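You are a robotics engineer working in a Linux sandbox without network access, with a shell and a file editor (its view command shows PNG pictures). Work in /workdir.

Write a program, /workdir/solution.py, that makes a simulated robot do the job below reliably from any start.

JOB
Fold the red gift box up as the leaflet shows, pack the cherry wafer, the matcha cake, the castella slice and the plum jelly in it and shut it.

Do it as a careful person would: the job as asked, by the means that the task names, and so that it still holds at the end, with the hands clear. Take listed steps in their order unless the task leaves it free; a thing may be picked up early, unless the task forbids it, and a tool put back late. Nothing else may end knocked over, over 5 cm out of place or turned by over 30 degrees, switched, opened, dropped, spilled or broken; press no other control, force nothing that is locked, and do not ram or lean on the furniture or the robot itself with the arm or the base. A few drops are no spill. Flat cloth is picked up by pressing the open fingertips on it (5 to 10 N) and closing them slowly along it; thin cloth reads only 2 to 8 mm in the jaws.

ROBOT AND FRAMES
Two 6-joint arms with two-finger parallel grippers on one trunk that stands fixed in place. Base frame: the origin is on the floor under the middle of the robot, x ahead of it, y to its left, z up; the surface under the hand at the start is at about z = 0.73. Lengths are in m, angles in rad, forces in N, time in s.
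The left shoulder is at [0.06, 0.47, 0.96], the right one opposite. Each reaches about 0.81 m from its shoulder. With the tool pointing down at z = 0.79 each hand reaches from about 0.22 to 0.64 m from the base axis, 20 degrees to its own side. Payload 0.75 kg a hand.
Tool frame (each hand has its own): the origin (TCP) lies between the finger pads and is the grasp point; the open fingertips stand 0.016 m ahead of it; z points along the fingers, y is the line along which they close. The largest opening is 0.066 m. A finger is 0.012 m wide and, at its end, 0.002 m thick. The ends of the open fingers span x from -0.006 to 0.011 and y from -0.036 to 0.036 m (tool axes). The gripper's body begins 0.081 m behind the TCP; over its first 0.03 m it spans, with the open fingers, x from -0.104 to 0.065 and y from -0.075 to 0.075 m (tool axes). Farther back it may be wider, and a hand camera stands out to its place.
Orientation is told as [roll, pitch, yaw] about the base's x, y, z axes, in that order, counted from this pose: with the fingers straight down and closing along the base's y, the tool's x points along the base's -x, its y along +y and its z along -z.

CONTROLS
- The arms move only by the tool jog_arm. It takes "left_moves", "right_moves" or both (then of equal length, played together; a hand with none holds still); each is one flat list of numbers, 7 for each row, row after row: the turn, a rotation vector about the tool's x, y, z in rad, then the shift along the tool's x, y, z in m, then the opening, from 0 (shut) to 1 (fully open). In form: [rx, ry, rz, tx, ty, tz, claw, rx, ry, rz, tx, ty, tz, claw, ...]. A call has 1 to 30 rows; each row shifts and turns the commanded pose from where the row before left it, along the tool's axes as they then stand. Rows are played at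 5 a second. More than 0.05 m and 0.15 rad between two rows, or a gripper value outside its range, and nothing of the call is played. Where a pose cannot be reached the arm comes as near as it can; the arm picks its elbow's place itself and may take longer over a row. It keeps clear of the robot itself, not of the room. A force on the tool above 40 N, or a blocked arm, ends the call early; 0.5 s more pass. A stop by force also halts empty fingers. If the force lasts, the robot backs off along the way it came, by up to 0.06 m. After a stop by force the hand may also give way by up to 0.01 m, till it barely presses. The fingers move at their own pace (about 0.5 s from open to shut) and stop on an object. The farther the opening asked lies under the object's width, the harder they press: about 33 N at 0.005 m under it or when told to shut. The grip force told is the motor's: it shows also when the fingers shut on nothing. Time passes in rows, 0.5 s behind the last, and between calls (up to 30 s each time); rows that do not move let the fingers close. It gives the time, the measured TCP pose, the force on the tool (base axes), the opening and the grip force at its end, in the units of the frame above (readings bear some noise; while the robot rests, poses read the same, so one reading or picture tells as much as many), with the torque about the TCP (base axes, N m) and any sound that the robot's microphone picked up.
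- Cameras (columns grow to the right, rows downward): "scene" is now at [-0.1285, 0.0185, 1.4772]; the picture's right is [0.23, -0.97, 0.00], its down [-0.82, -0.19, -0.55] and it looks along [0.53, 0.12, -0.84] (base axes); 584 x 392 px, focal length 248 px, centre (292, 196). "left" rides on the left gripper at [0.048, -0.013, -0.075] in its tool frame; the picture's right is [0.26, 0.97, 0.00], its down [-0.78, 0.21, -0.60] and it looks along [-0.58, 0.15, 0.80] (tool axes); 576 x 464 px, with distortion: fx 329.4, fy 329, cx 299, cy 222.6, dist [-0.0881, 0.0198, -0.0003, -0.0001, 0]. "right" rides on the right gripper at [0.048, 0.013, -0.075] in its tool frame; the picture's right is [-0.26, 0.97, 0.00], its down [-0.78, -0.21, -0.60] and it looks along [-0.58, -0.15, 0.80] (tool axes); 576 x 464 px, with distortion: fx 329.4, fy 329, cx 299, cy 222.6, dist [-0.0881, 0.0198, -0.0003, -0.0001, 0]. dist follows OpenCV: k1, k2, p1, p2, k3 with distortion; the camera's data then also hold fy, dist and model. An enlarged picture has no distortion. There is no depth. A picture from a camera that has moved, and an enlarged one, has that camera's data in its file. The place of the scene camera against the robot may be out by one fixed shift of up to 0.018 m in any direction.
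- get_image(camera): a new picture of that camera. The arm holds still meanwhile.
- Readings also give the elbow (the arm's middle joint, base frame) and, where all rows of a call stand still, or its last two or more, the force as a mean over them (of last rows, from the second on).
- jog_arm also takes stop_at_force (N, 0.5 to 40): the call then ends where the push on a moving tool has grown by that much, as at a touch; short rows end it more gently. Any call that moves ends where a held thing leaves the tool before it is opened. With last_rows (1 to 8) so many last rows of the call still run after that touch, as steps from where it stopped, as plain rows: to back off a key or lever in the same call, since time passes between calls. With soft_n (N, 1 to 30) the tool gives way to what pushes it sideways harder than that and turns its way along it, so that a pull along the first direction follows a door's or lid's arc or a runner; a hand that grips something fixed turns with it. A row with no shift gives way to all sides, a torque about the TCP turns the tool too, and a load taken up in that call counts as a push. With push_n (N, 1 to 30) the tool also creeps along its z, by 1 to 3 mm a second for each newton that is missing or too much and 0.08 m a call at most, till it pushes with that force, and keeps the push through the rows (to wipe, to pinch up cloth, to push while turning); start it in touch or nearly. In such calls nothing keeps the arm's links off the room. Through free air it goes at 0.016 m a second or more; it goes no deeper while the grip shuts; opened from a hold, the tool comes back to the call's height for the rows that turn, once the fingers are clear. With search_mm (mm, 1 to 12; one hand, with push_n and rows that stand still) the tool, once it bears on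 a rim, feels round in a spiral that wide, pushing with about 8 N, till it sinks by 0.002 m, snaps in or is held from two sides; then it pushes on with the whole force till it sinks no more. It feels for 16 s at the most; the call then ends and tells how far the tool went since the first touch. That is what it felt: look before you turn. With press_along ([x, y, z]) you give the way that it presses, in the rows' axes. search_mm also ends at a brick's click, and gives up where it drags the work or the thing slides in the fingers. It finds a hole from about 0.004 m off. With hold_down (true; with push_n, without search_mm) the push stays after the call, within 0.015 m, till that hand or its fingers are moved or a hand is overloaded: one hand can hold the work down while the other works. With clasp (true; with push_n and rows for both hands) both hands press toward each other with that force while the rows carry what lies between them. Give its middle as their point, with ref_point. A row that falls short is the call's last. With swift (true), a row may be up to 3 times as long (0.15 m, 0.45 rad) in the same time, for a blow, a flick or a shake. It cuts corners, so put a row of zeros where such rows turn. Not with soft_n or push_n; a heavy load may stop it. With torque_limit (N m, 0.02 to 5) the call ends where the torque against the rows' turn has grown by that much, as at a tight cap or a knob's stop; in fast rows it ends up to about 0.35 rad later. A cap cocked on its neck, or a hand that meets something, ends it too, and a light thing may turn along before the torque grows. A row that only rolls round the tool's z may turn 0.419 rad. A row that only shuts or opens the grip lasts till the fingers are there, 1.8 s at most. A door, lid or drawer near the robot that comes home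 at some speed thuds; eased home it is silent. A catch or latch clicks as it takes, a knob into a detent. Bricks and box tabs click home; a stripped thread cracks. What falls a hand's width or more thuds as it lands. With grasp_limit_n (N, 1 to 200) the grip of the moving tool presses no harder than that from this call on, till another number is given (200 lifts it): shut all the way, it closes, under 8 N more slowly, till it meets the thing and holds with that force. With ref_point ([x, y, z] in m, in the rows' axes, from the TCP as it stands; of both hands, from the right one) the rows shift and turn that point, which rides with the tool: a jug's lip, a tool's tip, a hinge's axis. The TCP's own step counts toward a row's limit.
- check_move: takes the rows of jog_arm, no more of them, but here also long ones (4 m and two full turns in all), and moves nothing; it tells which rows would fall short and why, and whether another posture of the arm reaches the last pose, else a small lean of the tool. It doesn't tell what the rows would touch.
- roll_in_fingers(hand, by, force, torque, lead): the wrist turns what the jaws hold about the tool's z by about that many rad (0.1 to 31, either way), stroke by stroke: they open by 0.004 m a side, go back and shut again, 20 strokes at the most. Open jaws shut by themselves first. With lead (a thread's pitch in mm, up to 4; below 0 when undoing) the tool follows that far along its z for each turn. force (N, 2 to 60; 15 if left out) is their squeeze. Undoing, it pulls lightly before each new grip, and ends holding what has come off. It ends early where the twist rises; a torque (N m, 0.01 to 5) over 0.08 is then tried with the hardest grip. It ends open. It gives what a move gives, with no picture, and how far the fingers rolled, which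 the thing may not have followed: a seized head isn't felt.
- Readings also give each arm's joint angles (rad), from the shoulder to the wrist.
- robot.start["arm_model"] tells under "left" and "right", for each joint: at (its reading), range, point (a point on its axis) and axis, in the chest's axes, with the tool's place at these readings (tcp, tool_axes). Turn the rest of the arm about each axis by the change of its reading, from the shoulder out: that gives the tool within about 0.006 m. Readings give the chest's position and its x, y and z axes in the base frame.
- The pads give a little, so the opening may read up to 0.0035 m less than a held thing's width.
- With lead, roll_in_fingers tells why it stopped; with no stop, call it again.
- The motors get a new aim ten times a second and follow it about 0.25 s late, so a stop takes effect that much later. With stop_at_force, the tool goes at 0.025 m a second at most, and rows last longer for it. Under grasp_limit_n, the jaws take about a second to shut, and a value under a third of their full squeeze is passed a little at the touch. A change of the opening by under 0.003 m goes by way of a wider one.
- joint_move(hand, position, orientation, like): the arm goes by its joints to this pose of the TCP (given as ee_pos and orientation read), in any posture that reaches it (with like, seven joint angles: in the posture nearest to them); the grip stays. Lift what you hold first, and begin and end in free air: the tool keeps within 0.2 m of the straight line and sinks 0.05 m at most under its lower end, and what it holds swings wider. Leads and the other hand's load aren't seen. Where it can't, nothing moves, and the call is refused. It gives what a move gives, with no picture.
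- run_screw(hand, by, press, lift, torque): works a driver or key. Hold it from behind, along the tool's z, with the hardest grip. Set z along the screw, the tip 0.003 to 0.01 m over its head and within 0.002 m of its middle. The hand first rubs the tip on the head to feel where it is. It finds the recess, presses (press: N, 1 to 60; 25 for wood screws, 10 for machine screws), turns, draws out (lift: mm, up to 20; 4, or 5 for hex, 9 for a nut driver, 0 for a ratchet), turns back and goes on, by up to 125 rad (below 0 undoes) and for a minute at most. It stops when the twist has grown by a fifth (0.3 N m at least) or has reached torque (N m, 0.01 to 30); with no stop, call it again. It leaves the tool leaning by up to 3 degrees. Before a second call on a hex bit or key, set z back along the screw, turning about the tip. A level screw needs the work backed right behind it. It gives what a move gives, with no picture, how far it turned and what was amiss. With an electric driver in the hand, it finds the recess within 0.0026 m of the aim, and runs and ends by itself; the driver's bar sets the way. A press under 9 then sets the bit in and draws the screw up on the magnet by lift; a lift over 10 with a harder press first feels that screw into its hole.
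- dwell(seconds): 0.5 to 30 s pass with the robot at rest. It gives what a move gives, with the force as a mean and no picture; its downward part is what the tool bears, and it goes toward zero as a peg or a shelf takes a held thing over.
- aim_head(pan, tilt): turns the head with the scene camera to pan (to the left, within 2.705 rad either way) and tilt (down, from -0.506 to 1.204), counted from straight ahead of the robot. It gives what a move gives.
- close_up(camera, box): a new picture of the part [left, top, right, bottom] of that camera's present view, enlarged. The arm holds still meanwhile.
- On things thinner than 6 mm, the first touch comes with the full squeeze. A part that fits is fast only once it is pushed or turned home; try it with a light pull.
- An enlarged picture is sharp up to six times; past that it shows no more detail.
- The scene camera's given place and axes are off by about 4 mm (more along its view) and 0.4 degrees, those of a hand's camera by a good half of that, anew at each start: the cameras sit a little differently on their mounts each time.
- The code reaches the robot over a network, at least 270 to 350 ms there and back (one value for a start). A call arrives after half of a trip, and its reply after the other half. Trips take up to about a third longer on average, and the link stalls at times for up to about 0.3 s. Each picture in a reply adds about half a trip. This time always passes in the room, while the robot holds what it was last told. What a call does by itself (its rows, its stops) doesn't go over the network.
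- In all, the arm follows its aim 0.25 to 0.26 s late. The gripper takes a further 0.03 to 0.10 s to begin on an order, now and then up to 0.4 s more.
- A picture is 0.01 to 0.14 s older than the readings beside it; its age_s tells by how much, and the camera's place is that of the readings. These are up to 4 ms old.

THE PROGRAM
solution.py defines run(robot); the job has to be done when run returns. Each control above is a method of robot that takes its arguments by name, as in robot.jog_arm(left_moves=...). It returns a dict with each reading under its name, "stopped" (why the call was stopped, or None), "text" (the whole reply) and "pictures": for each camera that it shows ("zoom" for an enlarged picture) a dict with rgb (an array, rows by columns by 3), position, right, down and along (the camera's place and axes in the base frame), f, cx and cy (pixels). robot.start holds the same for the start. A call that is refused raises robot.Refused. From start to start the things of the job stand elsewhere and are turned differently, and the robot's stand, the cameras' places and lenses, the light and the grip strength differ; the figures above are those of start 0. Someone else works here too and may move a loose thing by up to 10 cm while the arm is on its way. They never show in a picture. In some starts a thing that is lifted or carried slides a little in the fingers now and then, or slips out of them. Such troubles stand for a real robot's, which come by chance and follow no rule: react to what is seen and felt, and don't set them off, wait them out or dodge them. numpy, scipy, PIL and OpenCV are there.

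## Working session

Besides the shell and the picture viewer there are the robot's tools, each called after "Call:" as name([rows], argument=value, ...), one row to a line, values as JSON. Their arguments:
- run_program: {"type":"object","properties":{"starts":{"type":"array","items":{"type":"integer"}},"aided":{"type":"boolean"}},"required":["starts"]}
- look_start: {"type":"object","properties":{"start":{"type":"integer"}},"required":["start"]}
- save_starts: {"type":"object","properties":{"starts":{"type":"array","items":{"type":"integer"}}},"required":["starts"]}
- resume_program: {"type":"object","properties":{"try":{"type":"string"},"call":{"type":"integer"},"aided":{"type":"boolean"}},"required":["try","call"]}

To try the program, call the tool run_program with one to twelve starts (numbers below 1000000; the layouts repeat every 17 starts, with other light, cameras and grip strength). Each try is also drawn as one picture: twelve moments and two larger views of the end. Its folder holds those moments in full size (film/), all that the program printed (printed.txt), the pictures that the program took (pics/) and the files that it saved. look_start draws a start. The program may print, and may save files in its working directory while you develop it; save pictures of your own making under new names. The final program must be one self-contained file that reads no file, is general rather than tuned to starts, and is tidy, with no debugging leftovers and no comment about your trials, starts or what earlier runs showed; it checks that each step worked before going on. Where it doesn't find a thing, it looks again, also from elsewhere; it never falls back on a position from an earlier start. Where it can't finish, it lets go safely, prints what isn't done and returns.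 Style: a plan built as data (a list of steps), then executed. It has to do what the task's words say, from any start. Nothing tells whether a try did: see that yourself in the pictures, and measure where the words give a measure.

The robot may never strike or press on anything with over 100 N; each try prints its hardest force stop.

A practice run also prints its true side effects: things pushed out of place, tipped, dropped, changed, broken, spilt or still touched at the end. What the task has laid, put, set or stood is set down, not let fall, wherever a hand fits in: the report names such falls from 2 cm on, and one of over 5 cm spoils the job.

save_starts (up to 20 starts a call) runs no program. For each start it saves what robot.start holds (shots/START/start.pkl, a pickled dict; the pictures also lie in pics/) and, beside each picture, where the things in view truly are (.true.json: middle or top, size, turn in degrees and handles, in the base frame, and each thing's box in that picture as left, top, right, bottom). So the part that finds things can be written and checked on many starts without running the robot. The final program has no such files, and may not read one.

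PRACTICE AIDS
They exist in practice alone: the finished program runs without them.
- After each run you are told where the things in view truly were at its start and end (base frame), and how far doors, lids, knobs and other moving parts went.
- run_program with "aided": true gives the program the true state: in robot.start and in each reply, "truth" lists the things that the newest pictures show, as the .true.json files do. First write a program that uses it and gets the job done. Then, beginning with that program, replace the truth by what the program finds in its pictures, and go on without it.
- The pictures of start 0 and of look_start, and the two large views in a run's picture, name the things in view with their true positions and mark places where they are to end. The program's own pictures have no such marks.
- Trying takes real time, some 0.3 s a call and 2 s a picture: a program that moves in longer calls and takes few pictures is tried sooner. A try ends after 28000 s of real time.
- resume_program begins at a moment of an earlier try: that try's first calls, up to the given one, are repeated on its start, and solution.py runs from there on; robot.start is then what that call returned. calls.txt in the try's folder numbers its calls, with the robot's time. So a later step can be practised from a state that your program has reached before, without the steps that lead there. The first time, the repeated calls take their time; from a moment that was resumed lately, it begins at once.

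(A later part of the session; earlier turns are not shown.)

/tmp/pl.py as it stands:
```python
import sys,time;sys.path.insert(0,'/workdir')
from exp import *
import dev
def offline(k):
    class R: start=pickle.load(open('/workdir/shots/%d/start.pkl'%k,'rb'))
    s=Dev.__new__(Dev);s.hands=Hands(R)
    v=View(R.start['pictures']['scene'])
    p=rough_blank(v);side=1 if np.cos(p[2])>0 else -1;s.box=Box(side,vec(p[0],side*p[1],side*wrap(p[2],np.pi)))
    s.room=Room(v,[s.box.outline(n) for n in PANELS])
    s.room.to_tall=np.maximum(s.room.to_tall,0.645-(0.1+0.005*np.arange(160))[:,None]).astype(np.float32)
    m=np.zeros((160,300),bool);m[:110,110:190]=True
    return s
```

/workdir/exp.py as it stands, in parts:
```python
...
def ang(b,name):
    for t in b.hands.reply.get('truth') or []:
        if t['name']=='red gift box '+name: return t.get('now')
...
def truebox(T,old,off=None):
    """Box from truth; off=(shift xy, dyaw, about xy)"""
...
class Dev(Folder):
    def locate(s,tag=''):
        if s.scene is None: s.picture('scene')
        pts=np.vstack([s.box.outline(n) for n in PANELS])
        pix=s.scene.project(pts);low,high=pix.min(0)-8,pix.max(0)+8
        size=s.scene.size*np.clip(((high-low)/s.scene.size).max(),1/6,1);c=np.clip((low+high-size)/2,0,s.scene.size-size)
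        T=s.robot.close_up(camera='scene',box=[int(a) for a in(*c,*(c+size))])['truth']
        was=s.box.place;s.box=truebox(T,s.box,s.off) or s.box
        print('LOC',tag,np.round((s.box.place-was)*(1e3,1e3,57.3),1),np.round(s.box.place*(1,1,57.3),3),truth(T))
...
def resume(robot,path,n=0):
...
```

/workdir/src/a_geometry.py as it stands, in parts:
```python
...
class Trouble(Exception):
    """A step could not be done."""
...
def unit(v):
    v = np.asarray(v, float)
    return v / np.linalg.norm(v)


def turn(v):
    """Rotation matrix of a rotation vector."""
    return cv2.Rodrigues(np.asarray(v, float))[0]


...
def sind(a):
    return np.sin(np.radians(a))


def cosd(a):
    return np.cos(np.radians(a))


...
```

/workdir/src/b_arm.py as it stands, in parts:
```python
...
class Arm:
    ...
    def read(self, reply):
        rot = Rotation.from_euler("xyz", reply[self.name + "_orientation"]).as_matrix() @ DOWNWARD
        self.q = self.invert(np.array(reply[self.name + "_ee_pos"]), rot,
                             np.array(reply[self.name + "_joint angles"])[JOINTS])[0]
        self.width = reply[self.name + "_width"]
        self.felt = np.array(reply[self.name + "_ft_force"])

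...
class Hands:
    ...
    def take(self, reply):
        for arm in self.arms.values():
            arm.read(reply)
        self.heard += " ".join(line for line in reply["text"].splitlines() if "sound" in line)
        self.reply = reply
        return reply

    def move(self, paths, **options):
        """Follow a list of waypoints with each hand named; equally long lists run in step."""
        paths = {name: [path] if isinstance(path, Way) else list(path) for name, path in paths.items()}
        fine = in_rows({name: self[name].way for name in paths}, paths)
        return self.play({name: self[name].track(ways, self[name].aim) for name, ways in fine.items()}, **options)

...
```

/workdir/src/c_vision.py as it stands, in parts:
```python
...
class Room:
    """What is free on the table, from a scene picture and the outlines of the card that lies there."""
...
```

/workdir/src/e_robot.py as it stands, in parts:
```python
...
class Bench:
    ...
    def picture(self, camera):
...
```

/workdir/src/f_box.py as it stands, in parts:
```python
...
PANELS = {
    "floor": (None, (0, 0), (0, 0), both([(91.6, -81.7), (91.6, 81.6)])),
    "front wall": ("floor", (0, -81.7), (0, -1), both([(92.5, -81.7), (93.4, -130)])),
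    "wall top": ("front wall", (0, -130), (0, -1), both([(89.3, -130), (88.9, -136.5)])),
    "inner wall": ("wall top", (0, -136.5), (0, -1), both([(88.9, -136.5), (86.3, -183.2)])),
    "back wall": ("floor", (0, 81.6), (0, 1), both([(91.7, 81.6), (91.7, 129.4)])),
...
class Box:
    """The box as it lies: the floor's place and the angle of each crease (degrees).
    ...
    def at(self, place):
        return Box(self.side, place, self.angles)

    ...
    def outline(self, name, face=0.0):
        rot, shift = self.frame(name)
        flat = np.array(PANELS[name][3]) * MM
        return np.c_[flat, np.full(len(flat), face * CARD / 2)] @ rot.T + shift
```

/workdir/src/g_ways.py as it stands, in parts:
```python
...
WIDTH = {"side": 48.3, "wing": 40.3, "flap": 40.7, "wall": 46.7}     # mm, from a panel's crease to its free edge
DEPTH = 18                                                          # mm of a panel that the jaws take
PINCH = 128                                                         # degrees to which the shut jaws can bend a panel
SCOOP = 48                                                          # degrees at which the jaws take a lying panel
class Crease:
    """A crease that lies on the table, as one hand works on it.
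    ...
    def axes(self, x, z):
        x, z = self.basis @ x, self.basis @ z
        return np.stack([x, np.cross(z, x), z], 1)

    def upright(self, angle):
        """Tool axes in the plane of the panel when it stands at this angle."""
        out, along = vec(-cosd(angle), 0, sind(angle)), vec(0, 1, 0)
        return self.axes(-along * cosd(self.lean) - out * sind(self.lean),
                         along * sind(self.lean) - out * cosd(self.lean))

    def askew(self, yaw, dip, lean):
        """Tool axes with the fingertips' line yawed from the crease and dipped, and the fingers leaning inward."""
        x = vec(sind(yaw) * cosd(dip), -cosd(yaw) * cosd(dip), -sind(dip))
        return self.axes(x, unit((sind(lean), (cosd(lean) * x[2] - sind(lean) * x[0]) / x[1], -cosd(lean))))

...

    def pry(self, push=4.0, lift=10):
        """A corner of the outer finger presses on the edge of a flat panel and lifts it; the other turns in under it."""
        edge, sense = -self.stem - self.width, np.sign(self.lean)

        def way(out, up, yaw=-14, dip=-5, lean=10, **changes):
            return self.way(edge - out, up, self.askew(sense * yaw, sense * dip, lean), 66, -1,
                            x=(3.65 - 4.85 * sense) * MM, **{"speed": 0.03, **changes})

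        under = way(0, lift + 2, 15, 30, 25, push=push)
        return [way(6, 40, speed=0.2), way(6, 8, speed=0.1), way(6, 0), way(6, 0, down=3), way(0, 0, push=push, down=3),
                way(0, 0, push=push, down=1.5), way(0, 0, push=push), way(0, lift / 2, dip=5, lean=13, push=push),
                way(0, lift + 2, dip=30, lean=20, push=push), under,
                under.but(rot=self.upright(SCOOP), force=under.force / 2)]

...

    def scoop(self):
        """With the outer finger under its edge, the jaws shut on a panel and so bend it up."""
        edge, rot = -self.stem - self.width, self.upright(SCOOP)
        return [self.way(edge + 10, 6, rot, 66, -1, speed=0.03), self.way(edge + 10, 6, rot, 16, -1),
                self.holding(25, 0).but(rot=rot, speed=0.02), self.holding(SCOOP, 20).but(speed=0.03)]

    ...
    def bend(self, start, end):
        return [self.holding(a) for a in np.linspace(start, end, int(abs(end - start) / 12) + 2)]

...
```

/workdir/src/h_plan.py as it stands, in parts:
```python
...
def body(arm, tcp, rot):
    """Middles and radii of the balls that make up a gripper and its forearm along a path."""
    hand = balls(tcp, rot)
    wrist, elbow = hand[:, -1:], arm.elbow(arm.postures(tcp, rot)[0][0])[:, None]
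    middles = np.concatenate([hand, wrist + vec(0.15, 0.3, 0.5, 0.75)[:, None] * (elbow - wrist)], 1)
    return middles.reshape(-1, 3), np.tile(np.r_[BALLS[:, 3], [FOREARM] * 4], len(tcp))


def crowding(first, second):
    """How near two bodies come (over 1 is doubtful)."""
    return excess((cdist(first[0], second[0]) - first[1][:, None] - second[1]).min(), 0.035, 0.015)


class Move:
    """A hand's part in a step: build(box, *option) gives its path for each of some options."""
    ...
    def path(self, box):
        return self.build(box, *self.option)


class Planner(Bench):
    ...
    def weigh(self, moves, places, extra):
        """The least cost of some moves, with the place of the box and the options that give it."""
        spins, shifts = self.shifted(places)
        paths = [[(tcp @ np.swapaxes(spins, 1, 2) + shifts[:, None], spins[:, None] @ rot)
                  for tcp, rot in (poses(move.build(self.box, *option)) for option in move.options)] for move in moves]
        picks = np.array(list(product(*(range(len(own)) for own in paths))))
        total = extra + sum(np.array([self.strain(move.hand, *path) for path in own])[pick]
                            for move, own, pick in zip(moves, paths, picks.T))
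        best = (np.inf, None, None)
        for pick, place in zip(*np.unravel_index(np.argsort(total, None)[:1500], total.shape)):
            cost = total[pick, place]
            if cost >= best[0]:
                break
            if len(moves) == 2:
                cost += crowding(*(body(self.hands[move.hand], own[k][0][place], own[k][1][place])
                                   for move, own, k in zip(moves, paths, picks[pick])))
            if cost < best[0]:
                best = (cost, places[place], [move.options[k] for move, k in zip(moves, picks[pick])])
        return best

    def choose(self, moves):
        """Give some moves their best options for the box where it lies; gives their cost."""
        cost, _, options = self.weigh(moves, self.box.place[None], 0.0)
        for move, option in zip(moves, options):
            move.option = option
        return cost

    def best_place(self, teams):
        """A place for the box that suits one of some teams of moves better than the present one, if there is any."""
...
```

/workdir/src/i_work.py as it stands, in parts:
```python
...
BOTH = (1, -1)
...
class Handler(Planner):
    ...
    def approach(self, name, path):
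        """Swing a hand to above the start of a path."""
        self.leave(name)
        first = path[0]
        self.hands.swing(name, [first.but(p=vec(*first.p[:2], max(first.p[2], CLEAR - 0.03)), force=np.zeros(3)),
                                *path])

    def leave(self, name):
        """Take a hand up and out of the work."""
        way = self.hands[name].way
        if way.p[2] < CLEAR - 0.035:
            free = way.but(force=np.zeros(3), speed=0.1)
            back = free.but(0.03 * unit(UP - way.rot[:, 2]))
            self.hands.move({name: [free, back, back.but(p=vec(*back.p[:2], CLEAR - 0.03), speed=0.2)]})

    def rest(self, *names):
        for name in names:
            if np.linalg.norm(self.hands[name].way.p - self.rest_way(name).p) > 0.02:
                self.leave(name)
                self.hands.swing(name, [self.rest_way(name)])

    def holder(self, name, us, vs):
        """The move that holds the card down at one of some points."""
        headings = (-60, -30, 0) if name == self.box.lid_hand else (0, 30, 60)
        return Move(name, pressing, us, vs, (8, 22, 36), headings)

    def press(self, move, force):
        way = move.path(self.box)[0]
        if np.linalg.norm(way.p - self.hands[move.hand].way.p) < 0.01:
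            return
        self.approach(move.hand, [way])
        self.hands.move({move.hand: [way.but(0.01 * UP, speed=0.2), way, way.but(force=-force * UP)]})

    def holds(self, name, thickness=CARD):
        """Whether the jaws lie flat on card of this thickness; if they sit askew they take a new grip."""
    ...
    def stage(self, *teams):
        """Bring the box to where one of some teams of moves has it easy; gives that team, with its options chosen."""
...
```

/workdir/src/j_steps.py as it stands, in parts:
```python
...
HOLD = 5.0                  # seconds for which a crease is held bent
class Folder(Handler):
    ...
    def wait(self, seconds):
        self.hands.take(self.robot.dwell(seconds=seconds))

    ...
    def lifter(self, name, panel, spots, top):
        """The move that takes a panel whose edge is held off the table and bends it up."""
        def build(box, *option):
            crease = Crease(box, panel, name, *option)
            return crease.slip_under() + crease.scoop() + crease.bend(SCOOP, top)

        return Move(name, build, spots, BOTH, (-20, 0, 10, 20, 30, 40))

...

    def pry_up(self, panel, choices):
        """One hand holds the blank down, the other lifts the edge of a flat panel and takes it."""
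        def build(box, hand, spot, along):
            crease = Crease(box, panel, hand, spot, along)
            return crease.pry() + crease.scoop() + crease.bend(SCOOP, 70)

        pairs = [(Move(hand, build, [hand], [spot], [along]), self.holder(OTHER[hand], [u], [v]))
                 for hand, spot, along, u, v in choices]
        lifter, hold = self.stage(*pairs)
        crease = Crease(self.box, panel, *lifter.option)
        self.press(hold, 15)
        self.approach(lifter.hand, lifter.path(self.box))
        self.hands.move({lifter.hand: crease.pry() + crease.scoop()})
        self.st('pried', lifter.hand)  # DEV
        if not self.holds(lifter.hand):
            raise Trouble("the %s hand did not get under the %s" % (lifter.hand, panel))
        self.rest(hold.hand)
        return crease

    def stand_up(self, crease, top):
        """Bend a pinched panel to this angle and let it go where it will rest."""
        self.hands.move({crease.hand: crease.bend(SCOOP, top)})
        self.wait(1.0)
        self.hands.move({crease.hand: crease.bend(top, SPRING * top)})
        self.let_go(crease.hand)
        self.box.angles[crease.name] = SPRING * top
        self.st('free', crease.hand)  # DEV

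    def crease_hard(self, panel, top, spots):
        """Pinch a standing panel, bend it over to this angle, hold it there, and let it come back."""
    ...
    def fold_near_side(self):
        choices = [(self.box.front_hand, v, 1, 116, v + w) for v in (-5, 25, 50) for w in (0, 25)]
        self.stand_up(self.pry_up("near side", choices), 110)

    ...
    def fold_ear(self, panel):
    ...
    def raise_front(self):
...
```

```bash
cd /workdir; python3 - <<'E'
p='src/j_steps.py';t=open(p).read()
a=t.index("    def pry_up(");b=t.index("        crease = Crease(self.box, panel, *lifter.option)\n        self.press(hold, 15)")
new='''    def pry_teams(self, panel):
        def build(box, *option):
            crease = Crease(box, panel, *option)
            return crease.pry() + crease.scoop() + crease.bend(SCOOP, 70)

        return [(Move(hand, build, [hand], [spot], BOTH, [-30]), self.holder(OTHER[hand], [116], [spot - 10, spot + 10]))
                for hand in HANDS for spot in (-55, -25, 0, 25, 55)]

    def pry_up(self, panel):
        """One hand holds the blank down, the other lifts the edge of a flat panel and takes it."""
        lifter, hold = self.stage(*self.pry_teams(panel))
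'''
t=t[:a]+new+t[b:]
t=t.replace("""        choices = [(self.box.front_hand, v, 1, 116, v + w) for v in (-5, 25, 50) for w in (0, 25)]
        self.stand_up(self.pry_up("near side", choices), 110)""","""        self.stand_up(self.pry_up("near side"), 110)""")
open(p,'w').write(t)
E
cat > solution.py <<'E'
import sys;sys.path.insert(0,'/workdir')
from exp import *
def zbox(s):
    t=[t for t in s.hands.reply['truth'] if t['name']=='red gift box']
    return (t[0]['centre'][2]-0.731)*1e3 if t else -9
def run(robot):
    s=resume(robot,'031_start6/cal.pkl',35);H=s.hands;robot=s.robot
    s.locate();s.room=Room(s.picture('scene'),[s.box.outline(n) for n in PANELS])
    lifter,hold=s.stage(*s.pry_teams('near side'));F=lifter.hand;A=H[F]
    s.press(hold,15);s.locate();s.st('held')
    def attempt(push,lift,dz=0,du=0,dr=(0,0,0)):
        c=Crease(s.box,'near side',*lifter.option);edge=-c.width
        def st(tag):
            p=c.basis.T@(A.tip(A.way.at)[0]-c.origin)*1e3
            return ' %s %.1f,%.1f z%.0f|'%(tag,p[0]-edge,p[2],zbox(s))
        P=[w.but(c.basis@vec(du,0,dz)*MM,rot=turn(c.basis@np.radians(dr))@w.rot) for w in c.pry(push,lift)]
        s.approach(F,P+c.scoop());o=''
        H.move({F:P[:7]});o+=st('in')
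        H.move({F:P[7:]});o+=st('end')
        print((push,lift,dz,du,dr),o,np.round(A.q[3:],1))
        e=P[-1].but(-0.008*UP,force=vec(0,0,0));f=e.but(-0.02*c.basis[:,0])
        H.move({F:[e,f,f.but(0.04*UP,speed=0.1)]})
        s.locate()
    for a in [(4,10),(2.5,10),(6,10),(4,6),(4,10,2),(4,10,-2,-3),(4,10,0,3,(4,0,0)),(4,10,0,0,(-4,0,0)),(4,10,0,0,(0,5,0)),(4,10,0,0,(0,-5,0))]:
        attempt(*a)
E
```

```text
(no output)
```

Call:
resume_program(try="031_start6", call=35, aided=true)

```text
start 6: the program ran to its end; ended at 339 s after 94 calls; force stops 0; side effects: gb box right side is still touched; picture: runs/045_start6/film.png
truly, at the start (base frame, m): red gift box middle [0.454, -0.016, 0.731], turned 5.0 degrees; cherry wafer middle [0.376, 0.439, 0.743], turned -66.0 degrees; red gift box inside top [0.454, -0.014, 0.733], turned 5.0 degrees; matcha cake middle [0.369, -0.412, 0.743], turned 13.0 degrees; castella slice middle [0.469, 0.476, 0.743], turned -71.0 degrees; plum jelly middle [0.341, -0.316, 0.743], turned 22.0 degrees; red gift box left front ear middle [0.349, -0.134, 0.731], turned to -0.0 degrees (shut 90.0, open 0.0); red gift box left side middle [0.339, -0.027, 0.731], turned to 0.0 degrees (shut 90.0, open 0.0); red gift box left lid wing middle [0.329, 0.183, 0.731], turned to 0.0 degrees (shut 90.0, open 0.0); red gift box front wall middle [0.464, -0.121, 0.731], turned to -0.0 degrees (shut 90.0, open 0.0); red gift box lid middle [0.434, 0.19, 0.731], turned to 0.0 degrees (shut 90.0, open 0.0); red gift box wall top middle [0.466, -0.148, 0.731], turned to -0.0 degrees (shut 90.0, open 0.0); red gift box inner wall middle [0.469, -0.175, 0.731], turned to 0.0 degrees (shut 90.0, open 0.0);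 red gift box lid flap middle [0.425, 0.285, 0.731], turned to 0.0 degrees (shut 90.0, open 0.0); red gift box left back ear middle [0.329, 0.078, 0.731], turned to 0.0 degrees (shut 90.0, open 0.0); red gift box back wall middle [0.444, 0.09, 0.731], turned to -0.0 degrees (shut 90.0, open 0.0)
truly, at the end (base frame, m): red gift box middle [0.411, -0.021, 0.732], turned -31.0 degrees; cherry wafer middle [0.376, 0.439, 0.743], turned -66.0 degrees; red gift box inside top [0.412, -0.019, 0.733], turned -31.0 degrees; matcha cake middle [0.369, -0.412, 0.743], turned 13.0 degrees; castella slice middle [0.469, 0.476, 0.743], turned -71.0 degrees; plum jelly middle [0.341, -0.316, 0.743], turned 22.0 degrees; red gift box right side middle [0.51, -0.081, 0.731], turned to -0.1 degrees (shut 90.0, open 0.0); red gift box left side middle [0.312, 0.04, 0.732], turned to -0.0 degrees (shut 90.0, open 0.0); red gift box right back ear middle [0.564, 0.009, 0.732], turned to 0.3 degrees (shut 90.0, open 0.0); red gift box left back ear middle [0.367, 0.129, 0.732], turned to 0.1 degrees (shut 90.0, open 0.0); red gift box right front ear middle [0.454, -0.173, 0.732], turned to 0.2 degrees (shut 90.0, open 0.0); red gift box back wall middle [0.466, 0.069, 0.732], turned to 0.0 degrees (shut 90.0, open 0.0); red gift box left front ear middle [0.256, -0.052, 0.732], turned to 0.1 degrees (shut 90.0, open 0.0); red gift box front wall middle [0.356, -0.111, 0.732], turned to 0.1 degrees (shut 90.0, open 0.0); red gift box wall top middle [0.342, -0.134, 0.732], turned to 0.1 degrees (shut 90.0, open 0.0); red gift box left lid wing middle [0.43, 0.213, 0.732], turned to 0.2 degrees (shut 90.0, open 0.0)
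truly, parts that move: red gift box left front ear turns from 90 (shut) to 0 (open) degrees: -0 at the start, -0 to 0.1 on the way, 0.1 at the end; red gift box left side turns from 90 (shut) to 0 (open) degrees: 0 at the start, -0.1 to 0.5 on the way, -0 at the end; red gift box left lid wing turns from 90 (shut) to 0 (open) degrees: 0 at the start, 0 to 0.2 on the way, 0.2 at the end; red gift box front wall turns from 90 (shut) to 0 (open) degrees: -0 at the start, -0 to 0.1 on the way, 0.1 at the end; red gift box lid turns from 90 (shut) to 0 (open) degrees: 0 at the start, 0 to 0.1 on the way, -0 at the end; red gift box wall top turns from 90 (shut) to 0 (open) degrees: -0 at the start, -0 to 0.1 on the way, 0.1 at the end; red gift box inner wall turns from 90 (shut) to 0 (open) degrees: 0 at the start, 0 to 0.1 on the way, 0.1 at the end; red gift box lid flap turns from 90 (shut) to 0 (open) degrees: 0 at the start, 0 to 0.3 on the way, 0.3 at the end
LOC  [ 0.  0. -0.] [ 0.459 -0.015  5.647] box [0.454, -0.016, 0.731] 5 tilt 0
  place 5.0 -> 0.7 [  0.4    -0.02  -30.002]
  drag 0.0 [(-50, -150, 8, 0), (-50, 150, 8, -60)]
LOC  [18.5 -0.5  6.9] [  0.419  -0.021 -23.131] box [0.413, -0.021, 0.732] -23 tilt 0
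  place 1.1 -> 0.5 [  0.4    -0.02  -30.002]
  drag 0.0 [(50, -100, 8, 30), (-50, 220, 8, 0)]
LOC  [ 9.3 -2.7  2.3] [  0.409  -0.023 -27.723] box [0.404, -0.023, 0.732] -28 tilt 0
  staged 0.6 [('left', 25, 1, -30), (116, 15, 22, 60)]
LOC  [-0.   0.2 -0.1] [  0.409  -0.023 -27.774] box [0.404, -0.023, 0.731] -28 tilt 0
held 138.0 #61  box [0.404, -0.023, 0.731] -28 tilt 0   
(4, 10, 0, 0, (0, 0, 0))  in 1.4,1.7 z1| end 5.5,14.3 z0| [ 2.6  0.5 -0.8]
LOC  [ 0.2  0.  -0.1] [  0.409  -0.022 -27.827] box [0.404, -0.023, 0.732] -28 tilt 0
(2.5, 10, 0, 0, (0, 0, 0))  in 1.1,1.7 z1| end 2.1,13.3 z0| [ 2.6  0.5 -0.7]
LOC  [0. 0. 0.] [  0.409  -0.022 -27.827] box [0.404, -0.023, 0.732] -28 tilt 0
(6, 10, 0, 0, (0, 0, 0))  in 2.6,1.6 z1| end 5.4,12.4 z5| [ 2.6  0.5 -0.8]
LOC  [ 3.4  0.6 -1.8] [  0.413  -0.022 -29.634] box [0.408, -0.022, 0.731] -30 tilt 0
(4, 6, 0, 0, (0, 0, 0))  in 1.7,1.3 z1| end 1.9,7.2 z3| [ 2.5  0.6 -0.7]
LOC  [0.8 0.  0. ] [  0.414  -0.022 -29.634] box [0.408, -0.022, 0.731] -30 tilt 0
(4, 10, 2, 0, (0, 0, 0))  in 1.8,1.5 z1| end 3.9,16.8 z0| [ 2.5  0.5 -0.7]
LOC  [ 0.8  0.4 -0.5] [  0.414  -0.021 -30.163] box [0.409, -0.022, 0.732] -30 tilt 0
(4, 10, -2, -3, (0, 0, 0))  in -1.5,1.5 z1| end 1.8,10.9 z1| [ 2.5  0.6 -0.7]
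LOC  [0. 0. 0.] [  0.414  -0.021 -30.163] box [0.409, -0.022, 0.732] -30 tilt 0
(4, 10, 0, 3, (4, 0, 0))  in 1.5,1.7 z1| end 4.6,13.2 z1| [ 2.5  0.5 -0.7]
LOC  [ 1.   1.  -0.6] [  0.415  -0.02  -30.733] box [0.41, -0.021, 0.732] -31 tilt 0
(4, 10, 0, 0, (-4, 0, 0))  in 1.4,1.4 z1| end 5.1,12.6 z0| [ 2.4  0.6 -0.6]
LOC  [ 0.4  0.  -0.1] [  0.416  -0.02  -30.853] box [0.411, -0.021, 0.732] -31 tilt 0
(4, 10, 0, 0, (0, 5, 0))  in 1.6,1.3 z1| end 1.5,10.4 z4| [ 2.2  0.5 -0.4]
LOC  [ 0.2 -0.2 -0.2] [  0.416  -0.021 -31.069] box [0.411, -0.021, 0.731] -31 tilt 0
(4, 10, 0, 0, (0, -5, 0))  in 1.2,1.6 z1| end 6.8,12.3 z1| [ 2.6  0.7 -0.9]
LOC  [ 0.2  0.4 -0.3] [  0.416  -0.02  -31.395] box [0.411, -0.021, 0.732] -31 tilt 0
```

```bash
cd /workdir; cat > solution.py <<'E'
import sys;sys.path.insert(0,'/workdir')
from exp import *
def zbox(s):
    t=[t for t in s.hands.reply['truth'] if t['name']=='red gift box left side']
    return (t[0]['centre'][2]-0.7315)*1e3*231/208 if t else -9
def run(robot):
    s=resume(robot,'045',61);H=s.hands;robot=s.robot;s.locate()
    F='left';A=H[F]
    def attempt(push,seq):
        c=Crease(s.box,'near side',F,25,1,-30);edge=-c.width;sense=-1
        def way(out, up, yaw=-14, dip=-5, lean=10, **changes):
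            return c.way(edge - out, up, c.askew(sense * yaw, sense * dip, lean), 66, -1, x=(3.65 - 4.85 * sense) * MM, **{"speed": 0.03, **changes})
        def st():
            p=c.basis.T@(A.tip(A.way.at)[0]-c.origin)*1e3
            return ' %.1f,%.1f,%.1f:%.1f|'%(p[0]-edge,p[1],p[2],zbox(s))
        y,d,l=seq[0][1:]
        P=[way(6,40,y,d,l,speed=0.2),way(6,8,y,d,l,speed=0.1),way(6,0,y,d,l),way(6,0,y,d,l,down=3),way(0,0,y,d,l,push=push,down=3),way(0,0,y,d,l,push=push,down=1.5),way(0,0,y,d,l,push=push)]
        s.approach(F,P+c.scoop());H.move({F:P});o=st()
        for z,y,d,l in seq:
            H.move({F:way(0,z,y,d,l,push=push)});o+=st()
            if z>5 and zbox(s)<1.2: break
        print(push,o)
        e=A.way.but(-0.006*UP,force=vec(0,0,0));f=e.but(-0.02*c.basis[:,0])
        H.move({F:[e,f,f.but(0.04*UP,speed=0.1)]})
        s.box=truebox(H.reply['truth'],s.box,s.off)
    roll=[(10,-14,8,13),(10,-14,20,17),(10,-14,30,20),(10,-4,30,22),(10,5,30,23),(10,15,30,25)]
    up=[(z,-14,-5,10) for z in (3,6,10)]
    attempt(4,up+roll)
    attempt(4,up+roll)
    attempt(4,up+[(z,-14,-5,10) for z in (10,10,10,15,20,30,40)])
    attempt(4,[(z,-14,-5,0) for z in (3,6,10,10,10,15,20,30,40)])
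    attempt(4,[(z,-14,-5,22) for z in (3,6,10,10,10,15,20,30,40)])
    attempt(4,[(z,0,0,10) for z in (3,6,10,10,10,15,20,30,40)])
    attempt(7,up+roll)
E
```

```text
(no output)
```

Call:
resume_program(try="045_start6", call=61, aided=true)

```text
start 6: the program ran to its end; ended at 280 s after 75 calls; force stops 0; side effects: gb box right side is still touched; picture: runs/046_start6/film.png
truly, at the start (base frame, m): red gift box middle [0.454, -0.016, 0.731], turned 5.0 degrees; cherry wafer middle [0.376, 0.439, 0.743], turned -66.0 degrees; red gift box inside top [0.454, -0.014, 0.733], turned 5.0 degrees; matcha cake middle [0.369, -0.412, 0.743], turned 13.0 degrees; castella slice middle [0.469, 0.476, 0.743], turned -71.0 degrees; plum jelly middle [0.341, -0.316, 0.743], turned 22.0 degrees; red gift box left front ear middle [0.349, -0.134, 0.731], turned to -0.0 degrees (shut 90.0, open 0.0); red gift box left side middle [0.339, -0.027, 0.731], turned to 0.0 degrees (shut 90.0, open 0.0); red gift box left lid wing middle [0.329, 0.183, 0.731], turned to 0.0 degrees (shut 90.0, open 0.0); red gift box front wall middle [0.464, -0.121, 0.731], turned to -0.0 degrees (shut 90.0, open 0.0); red gift box lid middle [0.434, 0.19, 0.731], turned to 0.0 degrees (shut 90.0, open 0.0); red gift box wall top middle [0.466, -0.148, 0.731], turned to -0.0 degrees (shut 90.0, open 0.0); red gift box inner wall middle [0.469, -0.175, 0.731], turned to 0.0 degrees (shut 90.0, open 0.0); red gift box lid flap middle [0.425, 0.285, 0.731], turned to 0.0 degrees (shut 90.0, open 0.0); red gift box left back ear middle [0.329, 0.078, 0.731], turned to 0.0 degrees (shut 90.0, open 0.0); red gift box back wall middle [0.444, 0.09, 0.731], turned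 to -0.0 degrees (shut 90.0, open 0.0)
truly, at the end (base frame, m): red gift box middle [0.414, -0.024, 0.731], turned -32.0 degrees; cherry wafer middle [0.376, 0.439, 0.743], turned -66.0 degrees; red gift box inside top [0.415, -0.023, 0.733], turned -32.0 degrees; matcha cake middle [0.369, -0.412, 0.743], turned 13.0 degrees; castella slice middle [0.469, 0.476, 0.743], turned -71.0 degrees; plum jelly middle [0.341, -0.316, 0.743], turned 22.0 degrees; red gift box right side middle [0.513, -0.085, 0.731], turned to -0.1 degrees (shut 90.0, open 0.0); red gift box left side middle [0.316, 0.036, 0.732], turned to 0.6 degrees (shut 90.0, open 0.0); red gift box right back ear middle [0.568, 0.005, 0.732], turned to 0.6 degrees (shut 90.0, open 0.0); red gift box left back ear middle [0.371, 0.126, 0.732], turned to -0.0 degrees (shut 90.0, open 0.0); red gift box right front ear middle [0.456, -0.176, 0.732], turned to 0.3 degrees (shut 90.0, open 0.0); red gift box back wall middle [0.47, 0.066, 0.732], turned to 0.0 degrees (shut 90.0, open 0.0); red gift box left front ear middle [0.26, -0.056, 0.732], turned to -0.0 degrees (shut 90.0, open 0.0); red gift box front wall middle [0.359, -0.115, 0.732], turned to 0.1 degrees (shut 90.0, open 0.0); red gift box wall top middle [0.345, -0.138, 0.732], turned to 0.1 degrees (shut 90.0, open 0.0); red gift box left lid wing middle [0.434, 0.209, 0.732], turned to 0.2 degrees (shut 90.0, open 0.0)
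truly, parts that move: red gift box left front ear turns from 90 (shut) to 0 (open) degrees: -0 at the start, -0.1 to 0.1 on the way, -0 at the end; red gift box left side turns from 90 (shut) to 0 (open) degrees: 0 at the start, -0.1 to 2 on the way, 0.6 at the end; red gift box left lid wing turns from 90 (shut) to 0 (open) degrees: 0 at the start, 0 to 0.3 on the way, 0.2 at the end; red gift box front wall turns from 90 (shut) to 0 (open) degrees: -0 at the start, -0.1 to 0.1 on the way, 0.1 at the end; red gift box lid turns from 90 (shut) to 0 (open) degrees: 0 at the start, 0 to 0.1 on the way, -0 at the end; red gift box wall top turns from 90 (shut) to 0 (open) degrees: -0 at the start, -0 to 0.1 on the way, 0.1 at the end; red gift box inner wall turns from 90 (shut) to 0 (open) degrees: 0 at the start, 0 to 0.1 on the way, 0.1 at the end; red gift box lid flap turns from 90 (shut) to 0 (open) degrees: 0 at the start, 0 to 0.2 on the way, 0.2 at the end
LOC  [ 0. -0.  0.] [  0.409  -0.023 -27.774] box [0.404, -0.023, 0.731] -28 tilt 0
4  1.5,1.2,1.4:0.6| 1.8,1.5,1.4:0.6| 2.1,1.7,4.7:2.8| 2.1,1.9,8.1:7.2| 2.0,2.2,8.4:7.2| 2.0,2.1,8.4:7.2| 12.1,11.4,11.5:0.6|
4  1.5,-0.2,1.6:0.6| 2.0,0.4,1.4:0.6| 2.3,0.7,4.1:2.8| 2.5,0.8,8.5:7.2| 2.4,1.2,8.9:7.2| 2.3,1.5,8.9:7.2| 12.5,11.4,12.2:0.6|
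4  1.5,2.0,1.5:0.6| 1.8,2.4,1.7:0.6| 2.1,3.0,5.0:3.9| 2.3,2.8,7.7:6.1| 2.3,2.9,8.0:6.1| 2.3,2.9,8.1:7.2| 2.3,3.2,8.4:7.2| 2.6,3.4,13.5:11.7| 3.0,3.4,19.2:17.2| 3.8,3.6,29.6:27.2| 5.3,3.4,39.3:37.2|
4  1.6,1.5,1.0:0.6| 1.6,1.7,1.0:0.6| 1.6,1.8,1.2:0.6|
4  0.8,-0.3,2.0:0.6| 0.8,-0.3,1.8:0.6| 0.9,-0.2,2.1:0.6|
4  0.9,0.3,1.3:0.6| 1.1,0.5,1.1:0.6| 1.3,0.8,2.3:1.7| 1.5,1.0,5.9:5.0| 1.5,1.3,6.6:6.1| 1.6,1.4,6.8:6.1| 1.9,1.6,11.1:10.6| 2.1,1.5,16.5:15.0| 3.0,1.6,27.5:27.2| 4.9,1.7,40.7:39.4|
7  2.0,1.5,1.6:0.6| 8.1,8.6,1.7:0.6| 8.4,9.0,2.9:1.7| 9.1,8.9,7.2:6.1| 8.8,9.0,9.7:9.4| 9.2,8.7,9.5:9.4| 9.5,8.2,10.7:10.6| 9.6,8.6,9.9:9.4| 9.8,8.4,10.4:10.6| 9.9,8.6,9.8:9.4|
```

```bash
cd /workdir; cat > solution.py <<'E'
import sys;sys.path.insert(0,'/workdir')
from exp import *
def run(robot):
    s=resume(robot,'045',61);H=s.hands;robot=s.robot;s.locate()
    F='left';A=H[F];G='right'
    def attempt(push,R,angles,name,follow=0.5):
        c=Crease(s.box,'near side',F,25,1,-30);edge=-c.width;sense=-1
        def way(out, up, lean=10, **changes):
            return c.way(edge - out, up, c.askew(7, 3, lean), 66, -1, x=8.5 * MM, **{"speed": 0.03, **changes})
        def st():
            p=c.basis.T@(A.tip(A.way.at)[0]-A.way.p)*1e3
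            return ' %.1f,%.1f,%.1f:%s|'%(*p,ang(s,name))
        hw=H[G].way.but(force=H[G].way.force*UP)
        P=[way(6,40,speed=0.2),way(6,8,speed=0.1),way(6,0),way(6,0,down=3),way(0,0,push=push,down=3),way(0,0,push=push,down=1.5),way(0,0,push=push)]
        s.approach(F,P+c.scoop());back=hw.but(force=hw.force-0.5*push*c.basis[:,0]);H.move({F:P,G:[hw]*4+[back]});o=st()
        for a in angles:
            H.move({F:way(R*cosd(a)-R,1+R*sind(a),10-follow*a,push=push*cosd(a),down=push*sind(a)-1)});o+=' %d>'%a+st()
            if a>10 and (ang(s,name) or 0)<3: break
        H.take(robot.dwell(seconds=3));o+=st()
        b=a
        for a in np.linspace(b,0,5)[1:]:
            H.move({F:way(R*cosd(a)-R,1+R*sind(a),10-follow*a,push=push*cosd(a)/2,down=push*sind(a)/2)}) if R>100 else 0
        e=A.way.but(force=vec(0,0,0));f=e.but(-0.02*c.basis[:,0])
        H.move({F:[e,f,f.but(0.04*UP,speed=0.1)],G:[hw]})
        print(push,R,o);s.locate()
    attempt(5,231.5,(3,6,10,15,20,25,30,35),'right side')
    s.leave(G);s.locate()
    hold=s.holder(G,[50],[15]);s.choose([hold]);s.press(hold,20)
    attempt(6,48.3,(4,8,12,16,20,30,40,50),'left side')
    if ang(s,'left side')<3: attempt(10,48.3,(4,8,12,16,20,30,40,50),'left side')
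E
```

```text
(no output)
```

Call:
resume_program(try="045_start6", call=61, aided=true)

```text
start 6: the program ran to its end; ended at 227 s after 49 calls; force stops 0; side effects: gb box is still touched; picture: runs/047_start6/film.png
truly, at the start (base frame, m): red gift box middle [0.454, -0.016, 0.731], turned 5.0 degrees; cherry wafer middle [0.376, 0.439, 0.743], turned -66.0 degrees; red gift box inside top [0.454, -0.014, 0.733], turned 5.0 degrees; matcha cake middle [0.369, -0.412, 0.743], turned 13.0 degrees; castella slice middle [0.469, 0.476, 0.743], turned -71.0 degrees; plum jelly middle [0.341, -0.316, 0.743], turned 22.0 degrees; red gift box left front ear middle [0.349, -0.134, 0.731], turned to -0.0 degrees (shut 90.0, open 0.0); red gift box left side middle [0.339, -0.027, 0.731], turned to 0.0 degrees (shut 90.0, open 0.0); red gift box left lid wing middle [0.329, 0.183, 0.731], turned to 0.0 degrees (shut 90.0, open 0.0); red gift box front wall middle [0.464, -0.121, 0.731], turned to -0.0 degrees (shut 90.0, open 0.0); red gift box lid middle [0.434, 0.19, 0.731], turned to 0.0 degrees (shut 90.0, open 0.0); red gift box wall top middle [0.466, -0.148, 0.731], turned to -0.0 degrees (shut 90.0, open 0.0); red gift box inner wall middle [0.469, -0.175, 0.731], turned to 0.0 degrees (shut 90.0, open 0.0); red gift box lid flap middle [0.425, 0.285, 0.731], turned to 0.0 degrees (shut 90.0, open 0.0); red gift box left back ear middle [0.329, 0.078, 0.731], turned to 0.0 degrees (shut 90.0, open 0.0); red gift box back wall middle [0.444, 0.09, 0.731], turned to -0.0 degrees (shut 90.0, open 0.0)
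truly, at the end (base frame, m): red gift box middle [0.407, -0.025, 0.731], turned -31.0 degrees; cherry wafer middle [0.376, 0.439, 0.743], turned -66.0 degrees; red gift box inside top [0.408, -0.023, 0.733], turned -31.0 degrees; matcha cake middle [0.369, -0.412, 0.743], turned 13.0 degrees; castella slice middle [0.469, 0.476, 0.743], turned -71.0 degrees; plum jelly middle [0.341, -0.316, 0.743], turned 22.0 degrees; red gift box right side middle [0.506, -0.085, 0.735], turned to 7.3 degrees (shut 90.0, open 0.0); red gift box left side middle [0.308, 0.035, 0.732], turned to 0.5 degrees (shut 90.0, open 0.0); red gift box back wall middle [0.462, 0.066, 0.731], turned to 0.1 degrees (shut 90.0, open 0.0); red gift box left back ear middle [0.363, 0.125, 0.732], turned to 0.1 degrees (shut 90.0, open 0.0); red gift box right back ear middle [0.56, 0.006, 0.735], turned to 0.5 degrees (shut 90.0, open 0.0); red gift box front wall middle [0.352, -0.116, 0.732], turned to 0.8 degrees (shut 90.0, open 0.0); red gift box right front ear middle [0.45, -0.176, 0.735], turned to 0.1 degrees (shut 90.0, open 0.0); red gift box wall top middle [0.338, -0.139, 0.732], turned to 0.1 degrees (shut 90.0, open 0.0); red gift box left front ear middle [0.253, -0.057, 0.732], turned to 0.1 degrees (shut 90.0, open 0.0); red gift box inner wall middle [0.324, -0.162, 0.733], turned to 0.0 degrees (shut 90.0, open 0.0)
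truly, parts that move: red gift box left front ear turns from 90 (shut) to 0 (open) degrees: -0 at the start, -0 to 0.1 on the way, 0.1 at the end; red gift box left side turns from 90 (shut) to 0 (open) degrees: 0 at the start, -0.1 to 12.8 on the way, 0.5 at the end; red gift box left lid wing turns from 90 (shut) to 0 (open) degrees: 0 at the start, 0 to 0.2 on the way, 0.2 at the end; red gift box front wall turns from 90 (shut) to 0 (open) degrees: -0 at the start, -0 to 1.1 on the way, 0.8 at the end; red gift box lid turns from 90 (shut) to 0 (open) degrees: 0 at the start, 0 to 0 on the way, -0 at the end; red gift box wall top turns from 90 (shut) to 0 (open) degrees: -0 at the start, -0 to 0.1 on the way, 0.1 at the end; red gift box inner wall turns from 90 (shut) to 0 (open) degrees: 0 at the start, 0 to 0.1 on the way, 0 at the end; red gift box lid flap turns from 90 (shut) to 0 (open) degrees: 0 at the start, 0 to 0 on the way, 0 at the end
LOC  [ 0. -0.  0.] [  0.409  -0.023 -27.774] box [0.404, -0.023, 0.731] -28 tilt 0
5 231.5  0.9,0.4,1.4:-0.1| 3> 0.7,0.8,-2.4:2.2| 6> 0.6,1.0,-3.5:4.8| 10> 0.5,1.0,-3.3:8.4| 15> -0.1,1.2,-3.7:12.8| 20> -0.4,1.0,-3.4:17.3| 25> -0.4,1.2,-2.5:22.4| 30> 0.1,1.1,-1.0:27.5| 35> 0.8,0.9,-0.3:32.4| 1.2,0.8,0.1:32.6|
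LOC  [-0.2  1.  -0.6] [  0.409  -0.021 -28.399] box [0.404, -0.022, 0.733] -29 tilt 1; Rside 1.1; front wall 1.1
LOC  [ 0.  -0.4  0.1] [  0.409  -0.022 -28.328] box [0.404, -0.022, 0.732] -29 tilt 0; Rside 7.3; front wall 0.9
6 48.3  1.1,2.7,1.3:0.0| 4> 0.8,2.7,-3.0:0.1| 8> 0.5,2.8,-3.2:3.8| 12> 0.1,2.9,-4.5:6.3| 16> -0.3,2.9,-5.8:8.8| 20> -0.7,3.0,-5.6:12.8| 30> -3.7,3.5,-3.0:-0.0| -2.3,3.2,-2.8:0.0|
LOC  [ 1.  -3.  -0.5] [  0.41   -0.025 -28.802] box [0.405, -0.025, 0.731] -29 tilt 0; Rside 7.3; front wall 0.8
10 48.3  1.7,2.2,1.4:-0.1| 4> 1.3,2.3,-3.2:-0.0| 8> 1.5,3.6,-6.1:0.3| 12> 2.2,6.1,-6.3:4.0| 16> 1.8,6.5,-7.8:6.0| 20> 1.0,6.9,-10.9:6.2| 30> -2.3,7.4,-18.7:6.2| 40> -7.0,7.8,-25.6:6.3| 50> -12.9,7.9,-31.5:6.2| -12.4,8.7,-31.7:6.0|
LOC  [ 2.2  0.4 -2. ] [  0.412  -0.024 -30.814] box [0.407, -0.025, 0.731] -31 tilt 0; Rside 7.3; front wall 0.8
```

```bash
cd /workdir; python3 - <<'E'
p='src/g_ways.py';t=open(p).read()
a=t.index("    def pry(self");b=t.index("    def scoop(")
new='''    def heave(self, top, push=5.0):
        """The outer fingertip presses on a flat side's edge and so swings the blank up about the other side's crease."""
        def way(out, up, angle=0.0, push=0.0, down=0.0, speed=0.03):
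            x, z = vec(-sind(7), -cosd(7), 0), vec(sind(10 - angle / 2), sind(self.lean), -1)
            return self.way(SPAN - (SPAN + self.width + out) * cosd(angle), up + (SPAN + self.width) * sind(angle),
                            self.axes(unit(np.cross(np.cross(z, x), z)), unit(z)), 66, -1, push=push * cosd(angle),
                            down=down + push * sind(angle), speed=speed, x=8.5 * MM)

        return [way(6, 40, speed=0.2), way(6, 8, speed=0.1), way(6, 0), way(6, 0, down=3), way(0, 0, push=push, down=3),
                way(0, 0, push=push, down=1.5), way(0, 0, push=push), way(0, 1, 3, push, -1)] + [
                    way(0, 1, a, push, -1, 0.06) for a in np.linspace(10, top, 5)]

    def slip_under(self):
        """The open jaws come down before the edge of a panel that is held off the table, and pass round it."""
        edge, rot = -self.stem - self.width, self.upright(SCOOP)
        return [self.way(edge - 22, 70, rot, 66, -1, speed=0.2), self.way(edge - 22, 5, rot, 66, -1, speed=0.1),
                self.way(edge + 10, 5, rot, 66, -1)]

'''
t=t[:a]+new+t[b:]
a=t.index("    def askew(");b=t.index("    def way(")
t=t[:a]+t[b:]
t=t.replace("DEPTH = 18 ","SPAN = 183.2                                                        # mm between the sides' creases\nDEPTH = 18 ")
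t=t.replace("return [self.way(edge + 10, 6, rot, 66, -1, speed=0.03), self.way(edge + 10, 6, rot, 16, -1),","return [self.way(edge + 10, 5, rot, 66, -1, speed=0.03), self.way(edge + 10, 6, rot, 16, -1),")
open(p,'w').write(t)

p='src/h_plan.py';t=open(p).read()
t=t.replace("""            if len(moves) == 2:
                cost += crowding(*(body(self.hands[move.hand], own[k][0][place], own[k][1][place])
                                   for move, own, k in zip(moves, paths, picks[pick])))""","""            if len(moves) > 1:
                cost += crowding(*(body(self.hands[move.hand], own[k][0][place], own[k][1][place])
                                   for move, own, k in zip(moves[:2], paths, picks[pick])))""")
open(p,'w').write(t)

p='src/j_steps.py';t=open(p).read()
a=t.index("    def pry_teams(");b=t.index("    def stand_up(")
new='''    def heave(self):
        """One hand holds the near side down while the other swings the blank up, so that the side keeps a bend."""
        front, lid, top = self.box.front_hand, self.box.lid_hand, 45

        def build(box, *option):
            return Crease(box, "far side", front, *option).heave(top)

        lifter = self.lifter(lid, "near side", (-40, 0, 40), 70)
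        teams = [(Move(front, build, [spot], BOTH, [0]), Move(lid, pressing, [-116], [spot + 15], (8, 22), (-90, -120)),
                  lifter) for spot in (-50, -25, 0)]
        swing, hold, _ = self.stage(*teams)
        path = swing.path(self.box)
        self.press(hold, 15)
        self.approach(front, path)
        still = self.hands[lid].way
        self.hands.move({front: path, lid: [still] * 4 + [still.but(force=still.force - path[6].force / 2)]})
        self.wait(HOLD)
        self.st('heaved', front)  # DEV
        free = path[8].but(force=np.zeros(3))
        self.hands.move({front: path[:7:-1] + [free, free.but(0.015 * self.box.basis[:, 0])],
                         lid: [self.hands[lid].way] * 5 + [still]})
        self.st('down', front)  # DEV
        self.hands.move({lid: still.but(0.015 * UP, force=np.zeros(3), speed=0.02)})
        self.rest(front)
        self.box.angles["near side"] = 17.0

'''
t=t[:a]+new+t[b:]
t=t.replace("""        self.stand_up(self.pry_up("near side"), 110)""","""        lifter, = self.stage([self.lifter(self.box.lid_hand, "near side", (-40, 0, 40), 70)])
        crease = Crease(self.box, "near side", lifter.hand, *lifter.option)
        self.approach(lifter.hand, lifter.path(self.box))
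        self.hands.move({lifter.hand: crease.slip_under() + crease.scoop()})
        self.st('scoop', lifter.hand)  # DEV
        if not self.holds(lifter.hand):
            raise Trouble("the %s hand did not get under the near side" % lifter.hand)
        self.stand_up(crease, 110)""")
t=t.replace("return Move(name, build, spots, BOTH, (-20, 0, 10, 20, 30, 40))","return Move(name, build, spots, BOTH, (-40, -20, 0, 20, 40))")
open(p,'w').write(t)
E
cat > /tmp/t3.py <<'E'
import sys;sys.path.insert(0,'/tmp')
from pl import *
class Stop(Exception): pass
def dry(k,f,angles={}):
    s=offline(k);s.box.angles.update(angles)
    def stage(*teams):
        t=time.time();print(k,np.round(s.box.place*(1,1,57.3),2),end='');p=s.best_place(teams)
        if p is not None: s.box=s.box.at(p)
        team=min(teams,key=s.choose);print('     ',round(s.choose(team),1),[m.option for m in team],round(time.time()-t,1));raise Stop
    s.stage=stage
    try: f(s)
    except Stop: pass
if __name__=='__main__':
  for k in range(17): dry(k,lambda s:s.heave())
E
python3 /tmp/t3.py
```

```text
0 [ 0.41 -0.13  6.  ]  place 21.7 -> 0.6 [  0.38   -0.06  -25.002]
      0.3 [(-50, 1, 0), (-116, -35, 22, -90), (40, 1, -40)] 3.4
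1 [ 0.46 -0.01 12.  ]  place 34.2 -> 0.6 [  0.38   -0.04  -30.002]
      0.2 [(-50, 1, 0), (-116, -35, 8, -90), (40, 1, -40)] 3.6
2 [ 0.45  0.07 12.  ]  place 51.6 -> 0.7 [  0.38   -0.02  -30.002]
      0.3 [(-50, 1, 0), (-116, -35, 8, -90), (40, 1, -40)] 3.4
3 [ 0.49 -0.04 12.  ]  place 39.1 -> 1.2 [  0.38   -0.08  -25.002]
      0.4 [(-50, 1, 0), (-116, -35, 22, -90), (40, 1, -40)] 1.8
4 [ 0.51  0.02 -9.  ]  place 48.0 -> 0.6 [  0.38   -0.02  -30.002]
      0.3 [(-50, 1, 0), (-116, -35, 8, -90), (40, 1, -40)] 3.0
5 [0.49 0.03 0.  ]  place 40.2 -> 0.5 [  0.4    -0.06  -30.002]
      0.1 [(-50, 1, 0), (-116, -35, 22, -90), (40, -1, 40)] 3.1
6 [ 0.47 -0.01  6.  ]  place 32.5 -> 0.5 [  0.4    -0.04  -35.003]
      0.1 [(-50, 1, 0), (-116, -35, 8, -90), (40, -1, 40)] 2.6
7 [ 0.46 -0.14 -3.  ]  place 17.0 -> 0.6 [  0.38   -0.12  -30.002]
      0.4 [(0, 1, 0), (-116, 15, 22, -90), (40, 1, -40)] 2.6
8 [ 0.44 -0.14  3.  ]  place 20.1 -> 0.6 [  0.38   -0.12  -30.002]
      0.4 [(0, 1, 0), (-116, 15, 22, -90), (40, 1, -40)] 2.6
9 [  0.48   0.02 -21.  ]  place 19.3 -> 0.6 [  0.38   -0.02  -35.003]
      0.2 [(-50, 1, 0), (-116, -35, 8, -90), (40, 1, -40)] 3.6
10 [ 0.46 -0.04 -3.  ]  place 19.2 -> 0.4 [  0.4    -0.06  -30.002]
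      0.1 [(-50, 1, 0), (-116, -35, 22, -90), (40, -1, 40)] 3.8
11 [ 0.46 -0.02  6.  ]  place 28.3 -> 0.4 [  0.4    -0.08  -30.002]
      0.1 [(-50, 1, 0), (-116, -35, 22, -90), (40, -1, 40)] 3.1
12 [ 0.45 -0.01  9.  ]  place 32.7 -> 0.8 [  0.38   -0.02  -30.002]
      0.3 [(-50, 1, 0), (-116, -35, 8, -90), (40, 1, -40)] 2.3
13 [ 0.41 -0.08 33.  ]  place 43.4 -> 0.6 [  0.4    -0.08  -30.002]
      0.1 [(-50, 1, 0), (-116, -35, 22, -90), (40, -1, 40)] 2.7
14 [  0.47   0.03 -15.  ]  place 22.2 -> 0.4 [  0.4    -0.04  -35.003]
      0.1 [(-50, 1, 0), (-116, -35, 8, -90), (40, -1, 40)] 2.0
15 [ 0.45 -0.09 -3.  ]  place 14.9 -> 0.9 [  0.38   -0.1   -25.002]
      0.5 [(-25, 1, 0), (-116, -10, 22, -90), (40, 1, -40)] 2.1
16 [ 0.45 -0.03 -3.  ]  place 19.4 -> 0.5 [  0.4    -0.08  -30.002]
      0.1 [(-50, 1, 0), (-116, -35, 22, -90), (40, -1, 40)] 1.7
```

```bash
cd /workdir; python3 - <<'E'
p='src/g_ways.py';t=open(p).read()
old=t[t.index("            x, z = vec(-sind(7)"):t.index("        return [way(6, 40, speed=0.2), way(6, 8, speed=0.1), way(6, 0), way(6, 0, down=3)")]
new='''            x, radius = unit((0.12, -1, -0.05)), SPAN + self.width + out       # the corner that leads is the lower one
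            rot = self.axes(x, unit(np.cross(x, vec(-cosd(10 - angle / 2), 0, -sind(10 - angle / 2)))))
            return self.way(SPAN - radius * cosd(angle), up + radius * sind(angle), rot, 66, -1,
                            push=push * cosd(angle), down=down + push * sind(angle), speed=speed, x=8.5 * MM)

'''
t=t.replace(old,new)
open(p,'w').write(t)
p='src/j_steps.py';t=open(p).read()
t=t.replace("Move(front, build, [spot], BOTH, [0])","Move(front, build, [spot], BOTH)")
open(p,'w').write(t)
E
python3 -c "
import sys;sys.path.insert(0,'/tmp')
from pl import *
c=Crease(Box(1,(0.4,0,0)),'far side','right');P=c.heave(45);print(P[0].rot,P[-1].rot,P[-1].p,P[-1].force)"
cat > solution.py <<'E'
import sys;sys.path.insert(0,'/workdir')
from exp import *
def run(robot):
    s=resume(robot,'031_start6/cal.pkl',35);H=s.hands;F,L='right','left';robot=s.robot
    s.locate();s.room=Room(s.picture('scene'),[s.box.outline(n) for n in PANELS])
    for f in (s.heave,s.fold_near_side,s.fold_far_side):
        f();s.rest(L,F);s.locate();s.st('==')
    for n in ('far side','near side'):
        s.crease_hard(n,158,(-40,0,40));s.rest(L,F);s.locate();s.st('==')
    for n in ('near front ear','far front ear','near back ear','far back ear'):
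        s.fold_ear(n)
    s.rest(L,F);s.locate();s.st('==ears')
    s.raise_front()
    s.rest(L,F);s.locate();s.st('==front')
E
```

```text
[[-0.119  -0.9777 -0.1732]
 [-0.9917  0.1083  0.0699]
 [-0.0496  0.1801 -0.9824]] [[-0.119  -0.969   0.2164]
 [-0.9917  0.1269  0.0228]
 [-0.0496 -0.2119 -0.976 ]] [0.4721 0.     0.8947] [-3.5355  0.     -2.5355]
```

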